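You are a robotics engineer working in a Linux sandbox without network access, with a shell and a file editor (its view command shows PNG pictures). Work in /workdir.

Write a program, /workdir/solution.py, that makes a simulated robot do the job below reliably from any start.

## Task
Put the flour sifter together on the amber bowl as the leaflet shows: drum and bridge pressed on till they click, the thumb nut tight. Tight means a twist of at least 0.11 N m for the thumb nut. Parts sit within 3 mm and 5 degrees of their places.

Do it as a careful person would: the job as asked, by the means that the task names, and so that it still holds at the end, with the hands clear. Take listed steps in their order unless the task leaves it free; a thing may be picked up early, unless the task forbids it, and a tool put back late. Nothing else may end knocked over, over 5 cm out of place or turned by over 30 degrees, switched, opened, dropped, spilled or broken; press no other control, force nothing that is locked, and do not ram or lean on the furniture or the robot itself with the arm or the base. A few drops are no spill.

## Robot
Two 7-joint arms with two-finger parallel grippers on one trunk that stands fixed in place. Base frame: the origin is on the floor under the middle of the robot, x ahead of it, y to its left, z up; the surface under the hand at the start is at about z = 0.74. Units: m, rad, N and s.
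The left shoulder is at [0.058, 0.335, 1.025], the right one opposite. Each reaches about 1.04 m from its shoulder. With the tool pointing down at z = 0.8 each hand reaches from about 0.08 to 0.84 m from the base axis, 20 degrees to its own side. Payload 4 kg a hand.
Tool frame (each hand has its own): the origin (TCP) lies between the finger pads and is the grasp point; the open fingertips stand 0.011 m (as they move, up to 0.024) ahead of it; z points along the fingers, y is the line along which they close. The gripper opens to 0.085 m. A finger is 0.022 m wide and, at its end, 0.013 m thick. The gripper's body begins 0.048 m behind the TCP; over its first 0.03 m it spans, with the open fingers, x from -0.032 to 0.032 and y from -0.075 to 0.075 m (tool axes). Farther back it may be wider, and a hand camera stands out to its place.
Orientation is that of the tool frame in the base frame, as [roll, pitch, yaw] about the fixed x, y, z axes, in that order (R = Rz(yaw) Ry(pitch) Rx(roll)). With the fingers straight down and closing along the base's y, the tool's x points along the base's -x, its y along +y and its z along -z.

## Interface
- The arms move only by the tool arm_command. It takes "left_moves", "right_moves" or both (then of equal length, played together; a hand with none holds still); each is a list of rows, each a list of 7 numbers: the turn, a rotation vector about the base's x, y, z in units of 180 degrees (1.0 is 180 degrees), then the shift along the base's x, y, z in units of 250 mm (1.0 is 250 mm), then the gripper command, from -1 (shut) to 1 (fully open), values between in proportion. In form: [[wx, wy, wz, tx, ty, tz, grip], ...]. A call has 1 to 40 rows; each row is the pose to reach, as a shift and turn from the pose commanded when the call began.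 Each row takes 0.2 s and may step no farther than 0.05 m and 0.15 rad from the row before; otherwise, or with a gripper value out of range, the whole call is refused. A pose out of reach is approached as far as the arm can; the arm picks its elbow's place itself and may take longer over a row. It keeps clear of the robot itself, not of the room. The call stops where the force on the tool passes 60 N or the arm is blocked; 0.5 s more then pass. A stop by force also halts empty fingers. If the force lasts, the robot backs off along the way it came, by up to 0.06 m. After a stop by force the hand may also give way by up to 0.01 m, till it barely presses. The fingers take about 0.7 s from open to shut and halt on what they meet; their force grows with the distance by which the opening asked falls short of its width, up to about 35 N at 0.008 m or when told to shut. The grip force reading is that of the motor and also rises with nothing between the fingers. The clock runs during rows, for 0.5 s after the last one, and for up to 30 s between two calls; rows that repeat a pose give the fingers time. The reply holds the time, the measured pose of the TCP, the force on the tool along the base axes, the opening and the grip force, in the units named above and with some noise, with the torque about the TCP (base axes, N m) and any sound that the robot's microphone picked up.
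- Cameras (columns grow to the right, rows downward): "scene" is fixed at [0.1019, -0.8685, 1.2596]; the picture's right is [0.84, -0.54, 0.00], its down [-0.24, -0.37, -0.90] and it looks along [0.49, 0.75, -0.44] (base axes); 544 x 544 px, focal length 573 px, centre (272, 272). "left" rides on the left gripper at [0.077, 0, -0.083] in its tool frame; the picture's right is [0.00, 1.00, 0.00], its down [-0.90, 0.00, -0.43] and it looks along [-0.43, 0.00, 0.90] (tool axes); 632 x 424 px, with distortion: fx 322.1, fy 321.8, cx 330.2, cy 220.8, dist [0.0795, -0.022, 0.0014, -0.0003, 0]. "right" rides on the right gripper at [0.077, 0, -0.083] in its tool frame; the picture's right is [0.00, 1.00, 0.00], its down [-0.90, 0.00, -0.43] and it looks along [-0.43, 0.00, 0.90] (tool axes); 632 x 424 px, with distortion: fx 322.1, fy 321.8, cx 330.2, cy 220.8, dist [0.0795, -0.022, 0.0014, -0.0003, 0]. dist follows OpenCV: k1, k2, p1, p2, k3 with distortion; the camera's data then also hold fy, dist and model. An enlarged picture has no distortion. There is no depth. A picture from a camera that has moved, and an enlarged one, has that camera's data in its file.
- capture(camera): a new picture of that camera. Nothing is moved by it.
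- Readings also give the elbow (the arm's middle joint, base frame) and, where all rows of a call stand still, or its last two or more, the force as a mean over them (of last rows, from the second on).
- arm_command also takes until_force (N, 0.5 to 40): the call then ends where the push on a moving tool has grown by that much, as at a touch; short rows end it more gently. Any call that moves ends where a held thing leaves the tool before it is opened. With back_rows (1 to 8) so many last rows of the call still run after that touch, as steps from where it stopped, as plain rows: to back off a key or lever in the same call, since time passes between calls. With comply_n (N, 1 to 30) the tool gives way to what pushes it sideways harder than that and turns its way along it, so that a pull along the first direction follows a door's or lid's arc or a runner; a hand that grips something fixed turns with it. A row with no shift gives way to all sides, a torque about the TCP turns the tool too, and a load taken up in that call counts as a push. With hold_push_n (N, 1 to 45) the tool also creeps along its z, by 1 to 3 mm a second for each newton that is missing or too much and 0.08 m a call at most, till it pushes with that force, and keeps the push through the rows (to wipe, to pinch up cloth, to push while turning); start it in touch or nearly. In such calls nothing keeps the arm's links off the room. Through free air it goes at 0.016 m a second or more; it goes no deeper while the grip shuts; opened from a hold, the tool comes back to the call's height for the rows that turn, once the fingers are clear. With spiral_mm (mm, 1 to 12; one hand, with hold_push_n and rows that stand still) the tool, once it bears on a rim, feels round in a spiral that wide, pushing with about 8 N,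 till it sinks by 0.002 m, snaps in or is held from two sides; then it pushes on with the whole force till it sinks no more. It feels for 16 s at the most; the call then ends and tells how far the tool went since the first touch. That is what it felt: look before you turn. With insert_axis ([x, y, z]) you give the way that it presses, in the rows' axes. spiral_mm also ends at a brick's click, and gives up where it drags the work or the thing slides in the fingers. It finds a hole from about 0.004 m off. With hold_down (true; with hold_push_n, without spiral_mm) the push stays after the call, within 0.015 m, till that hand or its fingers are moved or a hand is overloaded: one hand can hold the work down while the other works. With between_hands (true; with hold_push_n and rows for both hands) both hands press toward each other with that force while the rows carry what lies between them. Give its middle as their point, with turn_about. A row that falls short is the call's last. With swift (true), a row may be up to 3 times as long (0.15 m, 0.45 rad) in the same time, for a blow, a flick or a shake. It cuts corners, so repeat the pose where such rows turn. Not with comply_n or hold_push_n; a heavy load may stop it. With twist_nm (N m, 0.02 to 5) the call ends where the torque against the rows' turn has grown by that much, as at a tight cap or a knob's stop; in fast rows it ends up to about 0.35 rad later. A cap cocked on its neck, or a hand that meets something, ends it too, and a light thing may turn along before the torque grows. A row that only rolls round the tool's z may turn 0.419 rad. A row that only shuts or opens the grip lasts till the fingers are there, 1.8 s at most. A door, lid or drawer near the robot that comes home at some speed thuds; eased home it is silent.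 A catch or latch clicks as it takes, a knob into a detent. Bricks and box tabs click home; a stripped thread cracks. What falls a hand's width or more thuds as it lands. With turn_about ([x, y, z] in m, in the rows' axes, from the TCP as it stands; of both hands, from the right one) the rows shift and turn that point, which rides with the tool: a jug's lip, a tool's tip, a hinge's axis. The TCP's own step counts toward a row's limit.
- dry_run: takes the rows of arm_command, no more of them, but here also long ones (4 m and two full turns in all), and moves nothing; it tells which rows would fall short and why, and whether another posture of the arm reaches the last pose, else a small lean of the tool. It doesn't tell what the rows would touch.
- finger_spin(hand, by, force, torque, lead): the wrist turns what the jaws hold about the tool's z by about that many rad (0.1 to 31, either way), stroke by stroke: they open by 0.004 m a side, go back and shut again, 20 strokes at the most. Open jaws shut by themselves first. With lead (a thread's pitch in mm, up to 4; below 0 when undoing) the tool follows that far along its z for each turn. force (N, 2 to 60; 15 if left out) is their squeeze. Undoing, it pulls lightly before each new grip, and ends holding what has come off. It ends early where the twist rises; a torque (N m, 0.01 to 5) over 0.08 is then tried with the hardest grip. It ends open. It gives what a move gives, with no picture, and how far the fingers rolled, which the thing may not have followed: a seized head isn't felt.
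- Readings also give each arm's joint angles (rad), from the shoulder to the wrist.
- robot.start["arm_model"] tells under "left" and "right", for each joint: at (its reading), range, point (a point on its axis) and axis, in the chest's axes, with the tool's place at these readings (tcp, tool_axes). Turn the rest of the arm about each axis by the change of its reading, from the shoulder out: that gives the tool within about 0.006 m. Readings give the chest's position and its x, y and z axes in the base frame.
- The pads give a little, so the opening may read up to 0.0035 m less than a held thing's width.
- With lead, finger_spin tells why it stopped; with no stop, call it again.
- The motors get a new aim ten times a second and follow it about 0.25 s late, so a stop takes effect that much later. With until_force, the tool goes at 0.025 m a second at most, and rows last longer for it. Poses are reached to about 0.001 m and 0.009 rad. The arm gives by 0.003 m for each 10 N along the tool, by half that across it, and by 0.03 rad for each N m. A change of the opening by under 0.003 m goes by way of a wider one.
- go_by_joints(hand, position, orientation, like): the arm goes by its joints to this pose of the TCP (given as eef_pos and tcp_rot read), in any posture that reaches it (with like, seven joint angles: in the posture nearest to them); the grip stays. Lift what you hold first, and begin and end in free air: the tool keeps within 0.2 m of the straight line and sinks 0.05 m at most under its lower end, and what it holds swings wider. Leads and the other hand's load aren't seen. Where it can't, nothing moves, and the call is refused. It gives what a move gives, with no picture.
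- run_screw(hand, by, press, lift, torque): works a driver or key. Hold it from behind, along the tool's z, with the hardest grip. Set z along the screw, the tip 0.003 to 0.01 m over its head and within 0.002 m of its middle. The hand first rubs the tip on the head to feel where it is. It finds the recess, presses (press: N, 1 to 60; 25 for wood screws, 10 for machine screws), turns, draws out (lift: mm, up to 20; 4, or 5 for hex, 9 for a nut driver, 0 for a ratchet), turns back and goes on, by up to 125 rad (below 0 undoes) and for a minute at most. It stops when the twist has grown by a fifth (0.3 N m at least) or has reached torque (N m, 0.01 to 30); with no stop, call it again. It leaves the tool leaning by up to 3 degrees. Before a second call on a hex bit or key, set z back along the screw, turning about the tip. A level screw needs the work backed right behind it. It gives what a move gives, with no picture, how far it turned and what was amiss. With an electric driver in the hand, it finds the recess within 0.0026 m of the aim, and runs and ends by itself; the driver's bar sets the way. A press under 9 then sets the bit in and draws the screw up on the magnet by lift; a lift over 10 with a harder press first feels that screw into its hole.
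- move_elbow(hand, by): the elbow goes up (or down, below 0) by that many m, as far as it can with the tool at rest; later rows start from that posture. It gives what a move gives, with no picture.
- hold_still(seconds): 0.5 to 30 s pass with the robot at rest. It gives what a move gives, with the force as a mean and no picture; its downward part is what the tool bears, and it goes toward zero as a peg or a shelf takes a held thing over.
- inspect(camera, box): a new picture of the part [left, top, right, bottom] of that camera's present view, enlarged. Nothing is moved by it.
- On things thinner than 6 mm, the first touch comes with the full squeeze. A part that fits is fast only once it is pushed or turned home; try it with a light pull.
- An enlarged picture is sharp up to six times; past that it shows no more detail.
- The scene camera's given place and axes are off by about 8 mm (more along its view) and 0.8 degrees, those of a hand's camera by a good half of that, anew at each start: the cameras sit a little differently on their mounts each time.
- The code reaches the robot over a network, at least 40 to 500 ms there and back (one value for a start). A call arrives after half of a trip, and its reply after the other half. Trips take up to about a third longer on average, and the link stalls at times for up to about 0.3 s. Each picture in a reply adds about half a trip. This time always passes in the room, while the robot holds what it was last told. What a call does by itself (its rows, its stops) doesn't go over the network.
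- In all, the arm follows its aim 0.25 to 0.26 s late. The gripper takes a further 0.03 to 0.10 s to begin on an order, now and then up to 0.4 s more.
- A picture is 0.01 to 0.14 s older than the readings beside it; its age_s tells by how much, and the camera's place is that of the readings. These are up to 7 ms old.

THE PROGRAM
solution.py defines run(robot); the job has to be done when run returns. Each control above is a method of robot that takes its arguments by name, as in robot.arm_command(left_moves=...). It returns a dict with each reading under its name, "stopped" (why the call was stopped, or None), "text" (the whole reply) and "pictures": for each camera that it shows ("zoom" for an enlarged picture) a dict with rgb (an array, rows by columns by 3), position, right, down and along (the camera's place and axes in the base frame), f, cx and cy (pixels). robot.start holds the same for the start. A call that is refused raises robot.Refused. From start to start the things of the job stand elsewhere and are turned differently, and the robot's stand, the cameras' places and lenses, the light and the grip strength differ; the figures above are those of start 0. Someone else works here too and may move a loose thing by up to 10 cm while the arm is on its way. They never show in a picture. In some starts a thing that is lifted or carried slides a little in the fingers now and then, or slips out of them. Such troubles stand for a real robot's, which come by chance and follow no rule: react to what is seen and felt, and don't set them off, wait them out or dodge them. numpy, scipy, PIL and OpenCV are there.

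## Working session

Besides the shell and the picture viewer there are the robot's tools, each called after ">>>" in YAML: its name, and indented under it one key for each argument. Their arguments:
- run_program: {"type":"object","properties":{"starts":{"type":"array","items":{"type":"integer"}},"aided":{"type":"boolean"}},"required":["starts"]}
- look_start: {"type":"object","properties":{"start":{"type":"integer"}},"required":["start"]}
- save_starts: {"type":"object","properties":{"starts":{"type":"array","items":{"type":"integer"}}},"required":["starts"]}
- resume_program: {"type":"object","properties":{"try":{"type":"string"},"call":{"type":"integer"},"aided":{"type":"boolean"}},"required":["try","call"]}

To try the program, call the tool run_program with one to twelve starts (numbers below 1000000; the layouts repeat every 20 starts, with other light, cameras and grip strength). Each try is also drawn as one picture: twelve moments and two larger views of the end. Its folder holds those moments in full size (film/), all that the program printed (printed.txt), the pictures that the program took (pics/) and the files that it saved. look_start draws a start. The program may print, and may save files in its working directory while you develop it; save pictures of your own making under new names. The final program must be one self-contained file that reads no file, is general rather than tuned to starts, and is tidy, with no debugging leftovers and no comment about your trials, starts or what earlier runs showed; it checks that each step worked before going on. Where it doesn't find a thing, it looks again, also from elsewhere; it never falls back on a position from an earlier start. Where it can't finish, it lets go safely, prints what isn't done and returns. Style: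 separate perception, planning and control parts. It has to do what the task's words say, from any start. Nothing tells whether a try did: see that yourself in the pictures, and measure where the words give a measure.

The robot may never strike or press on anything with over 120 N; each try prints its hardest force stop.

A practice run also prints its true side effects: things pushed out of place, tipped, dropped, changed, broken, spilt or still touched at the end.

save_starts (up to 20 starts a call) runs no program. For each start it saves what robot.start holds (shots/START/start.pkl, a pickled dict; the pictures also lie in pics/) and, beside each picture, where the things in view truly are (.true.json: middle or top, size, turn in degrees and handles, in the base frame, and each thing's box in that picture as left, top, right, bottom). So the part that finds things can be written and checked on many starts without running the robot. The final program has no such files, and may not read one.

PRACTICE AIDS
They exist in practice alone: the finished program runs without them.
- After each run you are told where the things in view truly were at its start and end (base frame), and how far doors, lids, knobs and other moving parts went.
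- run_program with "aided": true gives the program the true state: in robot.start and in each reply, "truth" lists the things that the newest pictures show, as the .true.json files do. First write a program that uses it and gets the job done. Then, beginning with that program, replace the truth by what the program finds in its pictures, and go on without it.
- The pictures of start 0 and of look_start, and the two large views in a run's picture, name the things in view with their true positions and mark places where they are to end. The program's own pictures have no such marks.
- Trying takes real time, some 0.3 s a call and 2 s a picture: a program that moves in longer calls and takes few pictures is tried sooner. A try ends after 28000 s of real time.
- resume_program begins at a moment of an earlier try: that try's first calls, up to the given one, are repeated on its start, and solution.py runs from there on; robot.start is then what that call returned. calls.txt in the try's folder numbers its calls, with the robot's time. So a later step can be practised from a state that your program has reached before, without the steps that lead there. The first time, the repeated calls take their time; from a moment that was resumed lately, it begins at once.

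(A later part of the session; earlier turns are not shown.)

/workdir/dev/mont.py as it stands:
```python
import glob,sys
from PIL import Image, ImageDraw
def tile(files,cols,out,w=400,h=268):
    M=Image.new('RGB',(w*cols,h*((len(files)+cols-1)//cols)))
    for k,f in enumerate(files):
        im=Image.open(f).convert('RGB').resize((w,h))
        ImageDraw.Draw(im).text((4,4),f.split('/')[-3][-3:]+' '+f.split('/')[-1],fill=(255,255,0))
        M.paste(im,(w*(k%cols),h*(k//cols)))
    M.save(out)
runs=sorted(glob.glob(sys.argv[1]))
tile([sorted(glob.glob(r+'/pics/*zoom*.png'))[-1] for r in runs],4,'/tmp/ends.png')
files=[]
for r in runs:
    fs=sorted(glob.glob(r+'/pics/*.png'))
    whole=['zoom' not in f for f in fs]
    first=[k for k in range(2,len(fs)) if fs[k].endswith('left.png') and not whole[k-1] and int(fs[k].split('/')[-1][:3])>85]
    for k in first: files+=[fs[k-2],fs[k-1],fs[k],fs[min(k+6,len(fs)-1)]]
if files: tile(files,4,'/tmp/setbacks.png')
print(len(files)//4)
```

>>> run_program:
  starts: [781,783,784,786,789,790,792,793,796,799]

```text
start 781: the program ran to its end; ended at 781 s after 370 calls; force stops 0; side effects: none; picture: runs/062_start781/film.png
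truly, at the start (base frame, m): amber bowl middle [0.511, 0.041, 0.77], turned 173.0 degrees; sifter collar middle [0.355, 0.295, 0.757], turned -179.0 degrees; mesh disc middle [0.54, 0.247, 0.754], turned 30.0 degrees; sifter paddle middle [0.545, -0.245, 0.79], turned -45.0 degrees; sifter crank middle [0.352, -0.079, 0.758], turned -21.0 degrees; sifter drum middle [0.382, -0.269, 0.775], turned -180.0 degrees; sifter bridge middle [0.575, 0.373, 0.756], turned -178.0 degrees; thumb nut middle [0.449, -0.4, 0.751], turned -89.0 degrees; mesh tray middle [0.46, 0.315, 0.746], turned -90.0 degrees; drum tray middle [0.46, -0.295, 0.746], turned -90.0 degrees; sifter leaflet middle [0.742, 0.01, 0.873], turned -90.0 degrees
truly, at the end (base frame, m): amber bowl middle [0.511, 0.041, 0.77], turned 173.0 degrees; sifter collar middle [0.512, 0.041, 0.803], turned 180.0 degrees; mesh disc middle [0.513, 0.041, 0.813], turned 31.0 degrees; sifter paddle middle [0.512, 0.04, 0.853], turned 0.0 degrees; sifter crank middle [0.511, 0.014, 0.894], turned -91.0 degrees; sifter drum middle [0.512, 0.06, 0.837], turned -1.0 degrees; sifter bridge middle [0.512, 0.041, 0.865], turned 179.0 degrees; thumb nut middle [0.512, 0.04, 0.895], turned -83.0 degrees; mesh tray middle [0.46, 0.315, 0.746], turned -90.0 degrees; drum tray middle [0.46, -0.295, 0.746], turned -90.0 degrees
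Setback: the crank is not where it was.
Done: the sifter is together and its thumb nut is tight.

start 783: the program ran to its end; ended at 752 s after 312 calls; force stops 0; side effects: none; picture: runs/062_start783/film.png
truly, at the start (base frame, m): amber bowl middle [0.611, -0.11, 0.77], turned 34.0 degrees; sifter collar middle [0.472, 0.174, 0.757], turned -90.0 degrees; mesh disc middle [0.619, 0.207, 0.754], turned -176.0 degrees; sifter paddle middle [0.628, -0.392, 0.79], turned -173.0 degrees; sifter crank middle [0.628, -0.477, 0.762], turned 3.0 degrees; sifter drum middle [0.417, -0.34, 0.775], turned 76.0 degrees; sifter bridge middle [0.474, 0.32, 0.756], turned 44.0 degrees; thumb nut middle [0.453, -0.485, 0.751], turned 59.0 degrees; mesh tray middle [0.549, 0.215, 0.746], turned -90.0 degrees; drum tray middle [0.544, -0.4, 0.746], turned -87.0 degrees
truly, at the end (base frame, m): amber bowl middle [0.61, -0.111, 0.77], turned 33.0 degrees; sifter collar middle [0.609, -0.11, 0.803], turned -90.0 degrees; mesh disc middle [0.608, -0.111, 0.813], turned -176.0 degrees; sifter paddle middle [0.609, -0.11, 0.853], turned 180.0 degrees; sifter crank middle [0.609, -0.083, 0.894], turned 90.0 degrees; sifter drum middle [0.609, -0.129, 0.837], turned 180.0 degrees; sifter bridge middle [0.609, -0.11, 0.865], turned 0.0 degrees; thumb nut middle [0.609, -0.109, 0.895], turned 74.0 degrees; drum tray middle [0.544, -0.4, 0.746], turned -87.0 degrees
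Done: the sifter is together and its thumb nut is tight.

start 784: the program ran to its end; ended at 786 s after 345 calls; force stops 0; side effects: none; picture: runs/062_start784/film.png
truly, at the start (base frame, m): amber bowl middle [0.41, 0.038, 0.77], turned -141.0 degrees; sifter collar middle [0.394, 0.272, 0.757], turned 9.0 degrees; mesh disc middle [0.572, 0.243, 0.754], turned 104.0 degrees; sifter paddle middle [0.572, -0.231, 0.79], turned -26.0 degrees; sifter crank middle [0.601, -0.452, 0.758], turned 149.0 degrees; sifter drum middle [0.415, -0.194, 0.775], turned -180.0 degrees; sifter bridge middle [0.437, 0.447, 0.757], turned 143.0 degrees; thumb nut middle [0.419, -0.302, 0.751], turned 17.0 degrees; mesh tray middle [0.494, 0.302, 0.746], turned -91.0 degrees; drum tray middle [0.493, -0.219, 0.746], turned -90.0 degrees; sifter leaflet middle [0.794, 0.009, 0.873], turned -90.0 degrees
truly, at the end (base frame, m): amber bowl middle [0.41, 0.038, 0.77], turned -141.0 degrees; sifter collar middle [0.412, 0.038, 0.803], turned 11.0 degrees; mesh disc middle [0.412, 0.038, 0.813], turned 110.0 degrees; sifter paddle middle [0.411, 0.038, 0.853], turned 3.0 degrees; sifter crank middle [0.413, 0.011, 0.894], turned -86.0 degrees; sifter drum middle [0.411, 0.057, 0.837], turned 1.0 degrees; sifter bridge middle [0.412, 0.038, 0.865], turned -179.0 degrees; thumb nut middle [0.411, 0.037, 0.895], turned 24.0 degrees; mesh tray middle [0.494, 0.302, 0.746], turned -91.0 degrees; drum tray middle [0.493, -0.219, 0.746], turned -90.0 degrees
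Done: the sifter is together and its thumb nut is tight.

start 786: the program ran to its end; ended at 844 s after 353 calls; force stops 0; side effects: none; picture: runs/062_start786/film.png
truly, at the start (base frame, m): amber bowl middle [0.643, 0.015, 0.77], turned -55.0 degrees; sifter collar middle [0.469, 0.223, 0.757], turned -91.0 degrees; mesh disc middle [0.648, 0.245, 0.754], turned 76.0 degrees; sifter paddle middle [0.657, -0.284, 0.79], turned 102.0 degrees; sifter crank middle [0.665, -0.461, 0.762], turned 145.0 degrees; sifter drum middle [0.462, -0.301, 0.775], turned -47.0 degrees; sifter bridge middle [0.612, 0.383, 0.757], turned 143.0 degrees; thumb nut middle [0.638, -0.521, 0.747], turned -15.0 degrees; mesh tray middle [0.547, 0.262, 0.746], turned -91.0 degrees; drum tray middle [0.549, -0.362, 0.746], turned -92.0 degrees; sifter leaflet middle [0.849, -0.03, 0.873], turned -90.0 degrees
truly, at the end (base frame, m): amber bowl middle [0.642, 0.015, 0.77], turned -55.0 degrees; sifter collar middle [0.642, 0.016, 0.803], turned -91.0 degrees; mesh disc middle [0.641, 0.015, 0.813], turned 76.0 degrees; sifter paddle middle [0.641, 0.016, 0.853], turned 90.0 degrees; sifter crank middle [0.642, 0.043, 0.894], turned 89.0 degrees; sifter drum middle [0.641, -0.003, 0.837], turned 179.0 degrees; sifter bridge middle [0.642, 0.016, 0.865], turned 179.0 degrees; thumb nut middle [0.642, 0.017, 0.895], turned -15.0 degrees; drum tray middle [0.549, -0.362, 0.746], turned -92.0 degrees; mesh tray middle [0.547, 0.262, 0.746], turned -91.0 degrees
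Setback: the paddle is not where it was.
Done: the sifter is together and its thumb nut is tight.

start 789: the program ran to its end; ended at 725 s after 328 calls; force stops 0; side effects: none; picture: runs/062_start789/film.png
truly, at the start (base frame, m): amber bowl middle [0.454, 0.103, 0.77], turned 140.0 degrees; sifter collar middle [0.296, 0.351, 0.757], turned 45.0 degrees; mesh disc middle [0.479, 0.45, 0.754], turned 11.0 degrees; sifter paddle middle [0.464, -0.18, 0.79], turned 89.0 degrees; sifter crank middle [0.483, -0.28, 0.762], turned 3.0 degrees; sifter drum middle [0.301, -0.242, 0.775], turned 17.0 degrees; sifter bridge middle [0.327, 0.508, 0.755], turned 11.0 degrees; thumb nut middle [0.307, 0.053, 0.747], turned 57.0 degrees; mesh tray middle [0.408, 0.433, 0.746], turned -90.0 degrees; drum tray middle [0.399, -0.204, 0.746], turned -87.0 degrees; sifter leaflet middle [0.693, 0.134, 0.873], turned -89.0 degrees
truly, at the end (base frame, m): amber bowl middle [0.454, 0.103, 0.77], turned 141.0 degrees; sifter collar middle [0.455, 0.103, 0.803], turned 45.0 degrees; mesh disc middle [0.456, 0.104, 0.813], turned 12.0 degrees; sifter paddle middle [0.456, 0.103, 0.853], turned 90.0 degrees; sifter crank middle [0.455, 0.076, 0.894], turned -90.0 degrees; sifter drum middle [0.455, 0.122, 0.837], turned 0.0 degrees; sifter bridge middle [0.455, 0.103, 0.865], turned -1.0 degrees; thumb nut middle [0.455, 0.102, 0.895], turned 74.0 degrees; mesh tray middle [0.408, 0.433, 0.746], turned -90.0 degrees; drum tray middle [0.399, -0.204, 0.746], turned -87.0 degrees
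Done: the sifter is together and its thumb nut is tight.

start 790: the program ran to its end; ended at 826 s after 328 calls; force stops 0; side effects: none; picture: runs/062_start790/film.png
truly, at the start (base frame, m): amber bowl middle [0.36, 0.087, 0.77], turned 59.0 degrees; sifter collar middle [0.28, 0.438, 0.757], turned -88.0 degrees; mesh disc middle [0.479, 0.422, 0.754], turned 134.0 degrees; sifter paddle middle [0.457, -0.184, 0.79], turned 87.0 degrees; sifter crank middle [0.346, -0.367, 0.758], turned 167.0 degrees; sifter drum middle [0.33, -0.159, 0.775], turned 179.0 degrees; sifter bridge middle [0.483, 0.214, 0.751], turned 176.0 degrees; thumb nut middle [0.501, -0.377, 0.747], turned -18.0 degrees; drum tray middle [0.407, -0.187, 0.746], turned -91.0 degrees; mesh tray middle [0.389, 0.419, 0.746], turned -91.0 degrees; sifter leaflet middle [0.695, 0.092, 0.873], turned -91.0 degrees
truly, at the end (base frame, m): amber bowl middle [0.361, 0.086, 0.77], turned 59.0 degrees; sifter collar middle [0.362, 0.086, 0.803], turned -90.0 degrees; mesh disc middle [0.362, 0.086, 0.813], turned 137.0 degrees; sifter paddle middle [0.362, 0.086, 0.853], turned 90.0 degrees; sifter crank middle [0.361, 0.059, 0.894], turned -90.0 degrees; sifter drum middle [0.362, 0.105, 0.837], turned -1.0 degrees; sifter bridge middle [0.362, 0.086, 0.865], turned 179.0 degrees; thumb nut middle [0.362, 0.085, 0.895], turned -18.0 degrees; mesh tray middle [0.389, 0.419, 0.746], turned -91.0 degrees
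Done: the sifter is together and its thumb nut is tight.

start 792: the program ran to its end; ended at 946 s after 406 calls; force stops 0; side effects: none; picture: runs/062_start792/film.png
truly, at the start (base frame, m): amber bowl middle [0.365, -0.001, 0.77], turned 96.0 degrees; sifter collar middle [0.56, 0.028, 0.753], turned -91.0 degrees; mesh disc middle [0.399, 0.192, 0.754], turned 57.0 degrees; sifter paddle middle [0.35, -0.142, 0.786], turned -99.0 degrees; sifter crank middle [0.522, -0.105, 0.758], turned 104.0 degrees; sifter drum middle [0.347, -0.319, 0.775], turned 104.0 degrees; sifter bridge middle [0.6, 0.242, 0.756], turned -175.0 degrees; thumb nut middle [0.602, -0.552, 0.747], turned 180.0 degrees; mesh tray middle [0.46, 0.265, 0.746], turned -90.0 degrees; sifter leaflet middle [0.742, -0.04, 0.873], turned -90.0 degrees; drum tray middle [0.46, -0.345, 0.746], turned -90.0 degrees
truly, at the end (base frame, m): amber bowl middle [0.365, -0.001, 0.77], turned 96.0 degrees; sifter collar middle [0.364, 0.0, 0.803], turned -91.0 degrees; mesh disc middle [0.364, -0.001, 0.813], turned 58.0 degrees; sifter paddle middle [0.365, 0.0, 0.853], turned -88.0 degrees; sifter crank middle [0.364, 0.027, 0.894], turned 92.0 degrees; sifter drum middle [0.365, -0.019, 0.837], turned -179.0 degrees; sifter bridge middle [0.364, 0.0, 0.865], turned -179.0 degrees; thumb nut middle [0.365, 0.001, 0.895], turned -111.0 degrees; drum tray middle [0.46, -0.345, 0.746], turned -90.0 degrees; mesh tray middle [0.46, 0.265, 0.746], turned -90.0 degrees
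Setback: the thumb nut is not where it was.
Done: the sifter is together and its thumb nut is tight.

start 793: the program ran to its end; ended at 882 s after 347 calls; force stops 0; side effects: none; picture: runs/062_start793/film.png
truly, at the start (base frame, m): amber bowl middle [0.589, 0.014, 0.77], turned 98.0 degrees; sifter collar middle [0.413, 0.244, 0.757], turned -89.0 degrees; mesh disc middle [0.585, 0.228, 0.754], turned -15.0 degrees; sifter paddle middle [0.59, -0.365, 0.79], turned 29.0 degrees; sifter crank middle [0.4, -0.103, 0.758], turned -139.0 degrees; sifter drum middle [0.433, -0.242, 0.775], turned 174.0 degrees; sifter bridge middle [0.519, 0.494, 0.751], turned -13.0 degrees; thumb nut middle [0.632, -0.501, 0.747], turned 158.0 degrees; mesh tray middle [0.491, 0.285, 0.746], turned -89.0 degrees; drum tray middle [0.51, -0.295, 0.746], turned -90.0 degrees
truly, at the end (base frame, m): amber bowl middle [0.587, 0.014, 0.77], turned 98.0 degrees; sifter collar middle [0.587, 0.014, 0.803], turned -87.0 degrees; mesh disc middle [0.587, 0.013, 0.813], turned -12.0 degrees; sifter paddle middle [0.587, 0.014, 0.853], turned 3.0 degrees; sifter crank middle [0.585, 0.041, 0.894], turned 94.0 degrees; sifter drum middle [0.588, -0.005, 0.837], turned -177.0 degrees; sifter bridge middle [0.587, 0.014, 0.865], turned 4.0 degrees; thumb nut middle [0.587, 0.015, 0.895], turned 161.0 degrees; drum tray middle [0.51, -0.295, 0.746], turned -90.0 degrees; mesh tray middle [0.491, 0.285, 0.746], turned -89.0 degrees
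Setback: the drum is not where it was.
Done: the sifter is together and its thumb nut is tight.

start 796: the program ran to its end; ended at 745 s after 307 calls; force stops 0; side effects: none; picture: runs/062_start796/film.png
truly, at the start (base frame, m): amber bowl middle [0.637, 0.034, 0.77], turned 37.0 degrees; sifter collar middle [0.505, 0.29, 0.757], turned -59.0 degrees; mesh disc middle [0.697, 0.335, 0.754], turned -179.0 degrees; sifter paddle middle [0.723, -0.283, 0.79], turned -72.0 degrees; sifter crank middle [0.652, -0.386, 0.762], turned -23.0 degrees; sifter drum middle [0.529, -0.251, 0.775], turned -89.0 degrees; sifter bridge middle [0.584, 0.488, 0.755], turned -131.0 degrees; thumb nut middle [0.69, -0.174, 0.751], turned -110.0 degrees; mesh tray middle [0.61, 0.315, 0.746], turned -90.0 degrees; drum tray middle [0.607, -0.296, 0.746], turned -90.0 degrees
truly, at the end (base frame, m): amber bowl middle [0.637, 0.034, 0.77], turned 36.0 degrees; sifter collar middle [0.639, 0.034, 0.803], turned -59.0 degrees; mesh disc middle [0.639, 0.035, 0.813], turned -177.0 degrees; sifter paddle middle [0.638, 0.034, 0.853], turned -91.0 degrees; sifter crank middle [0.638, 0.007, 0.894], turned -90.0 degrees; sifter drum middle [0.639, 0.053, 0.837], turned 0.0 degrees; sifter bridge middle [0.639, 0.034, 0.865], turned 180.0 degrees; thumb nut middle [0.638, 0.033, 0.895], turned -105.0 degrees; mesh tray middle [0.61, 0.315, 0.746], turned -90.0 degrees; drum tray middle [0.607, -0.296, 0.746], turned -90.0 degrees
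Done: the sifter is together and its thumb nut is tight.

start 799: the program ran to its end; ended at 874 s after 359 calls; force stops 0; side effects: none; picture: runs/062_start799/film.png
truly, at the start (base frame, m): amber bowl middle [0.455, -0.108, 0.77], turned 89.0 degrees; sifter collar middle [0.443, 0.194, 0.757], turned 30.0 degrees; mesh disc middle [0.631, 0.194, 0.754], turned -88.0 degrees; sifter paddle middle [0.631, -0.372, 0.79], turned -18.0 degrees; sifter crank middle [0.702, -0.185, 0.758], turned 79.0 degrees; sifter drum middle [0.466, -0.409, 0.775], turned -20.0 degrees; sifter bridge middle [0.62, 0.309, 0.755], turned 161.0 degrees; thumb nut middle [0.548, -0.597, 0.747], turned 30.0 degrees; mesh tray middle [0.551, 0.232, 0.746], turned -88.0 degrees
truly, at the end (base frame, m): amber bowl middle [0.455, -0.106, 0.77], turned 89.0 degrees; sifter collar middle [0.454, -0.106, 0.803], turned 29.0 degrees; mesh disc middle [0.454, -0.107, 0.813], turned -87.0 degrees; sifter paddle middle [0.455, -0.106, 0.853], turned 1.0 degrees; sifter crank middle [0.455, -0.079, 0.894], turned 90.0 degrees; sifter drum middle [0.454, -0.125, 0.837], turned 179.0 degrees; sifter bridge middle [0.454, -0.106, 0.865], turned 179.0 degrees; thumb nut middle [0.455, -0.105, 0.895], turned 38.0 degrees; drum tray middle [0.56, -0.395, 0.746], turned -90.0 degrees
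Setback: the bridge is not where it was.
Done: the sifter is together and its thumb nut is tight.
```

```bash
cd /workdir; python3 dev/mont.py 'runs/062_*'; cmp solution.py runs/062_start799/solution.py && echo same; grep -n -E "truth|open\(|pickle|import os" solution.py | grep -v "\.open(\|def open" ; grep -h Setback runs/054_*/printed.txt runs/057_*/printed.txt runs/062_*/printed.txt | cut -c1-70 | sort | uniq -c; grep -l "not where it was" runs/054_*/printed.txt runs/057_*/printed.txt runs/062_*/printed.txt | wc -l
```

```text
5
same
      1 Setback: the bridge is not where it was.
      3 Setback: the collar is not where it was.
      1 Setback: the crank is not where it was.
      1 Setback: the drum is not where it was.
      1 Setback: the left arm was stopped on its way: stopped in row 9 (left h
      1 Setback: the mesh disc is not where it was.
      2 Setback: the paddle is not where it was.
      1 Setback: the right arm finds no way.
      3 Setback: the thumb nut is not where it was.
12
```

View /tmp/ends.png

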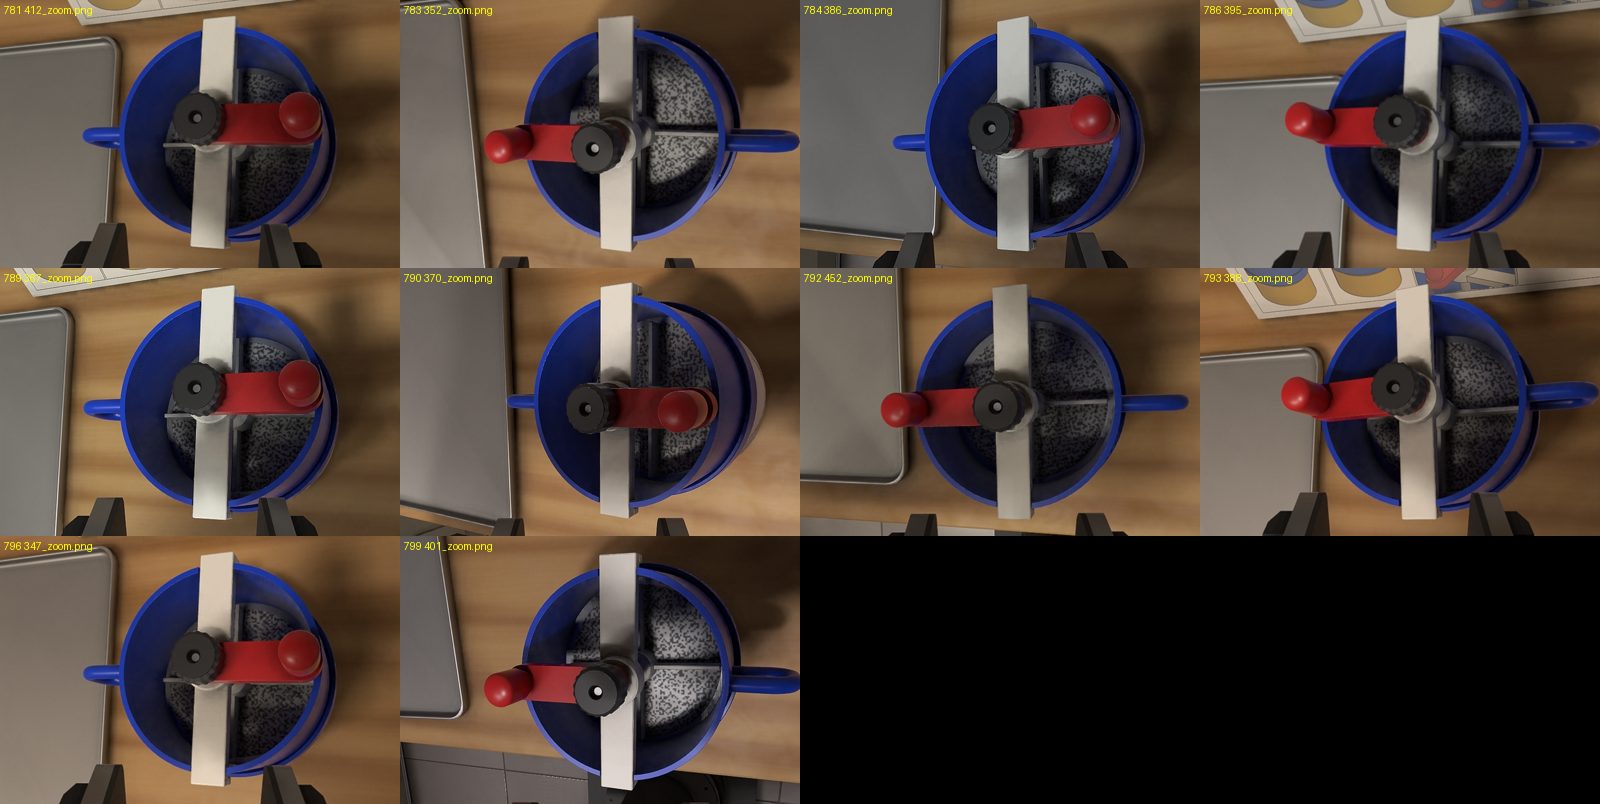

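View /tmp/setbacks.png

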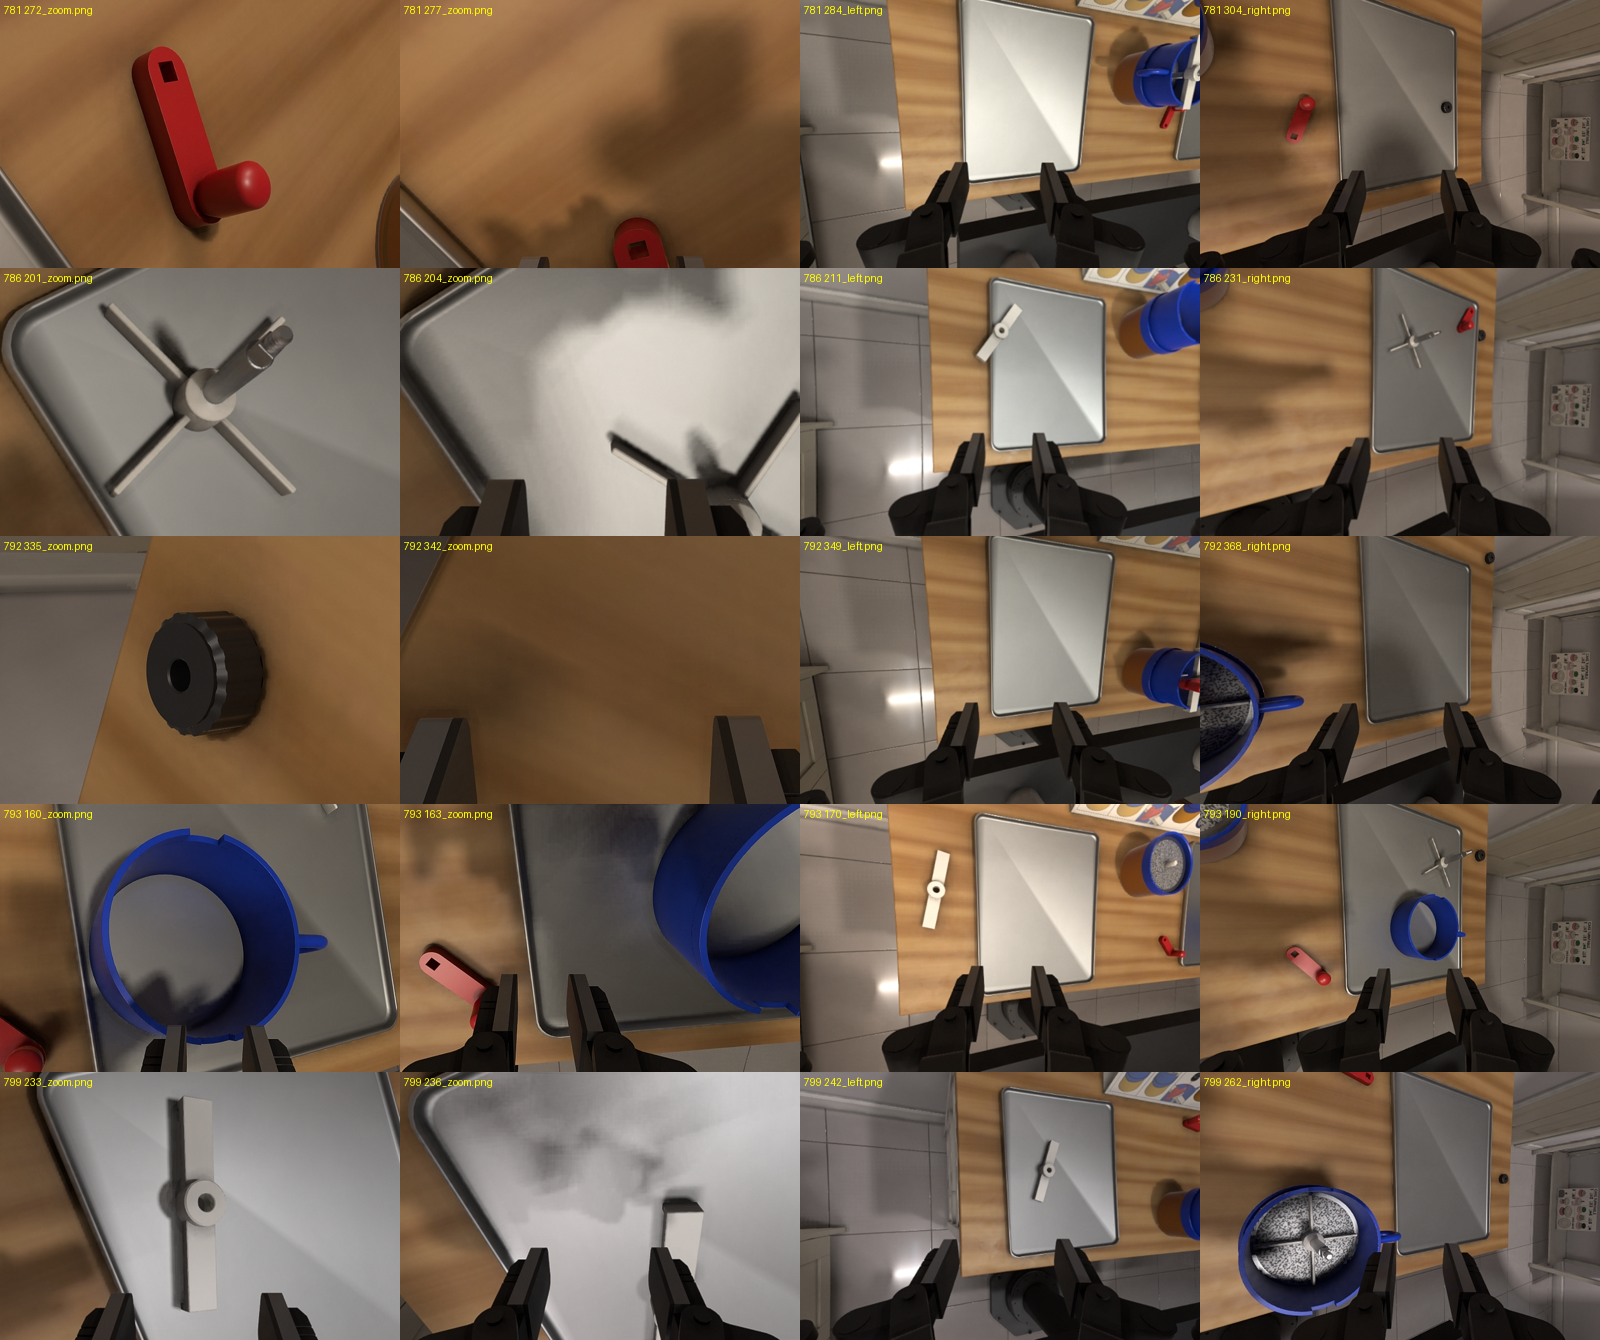

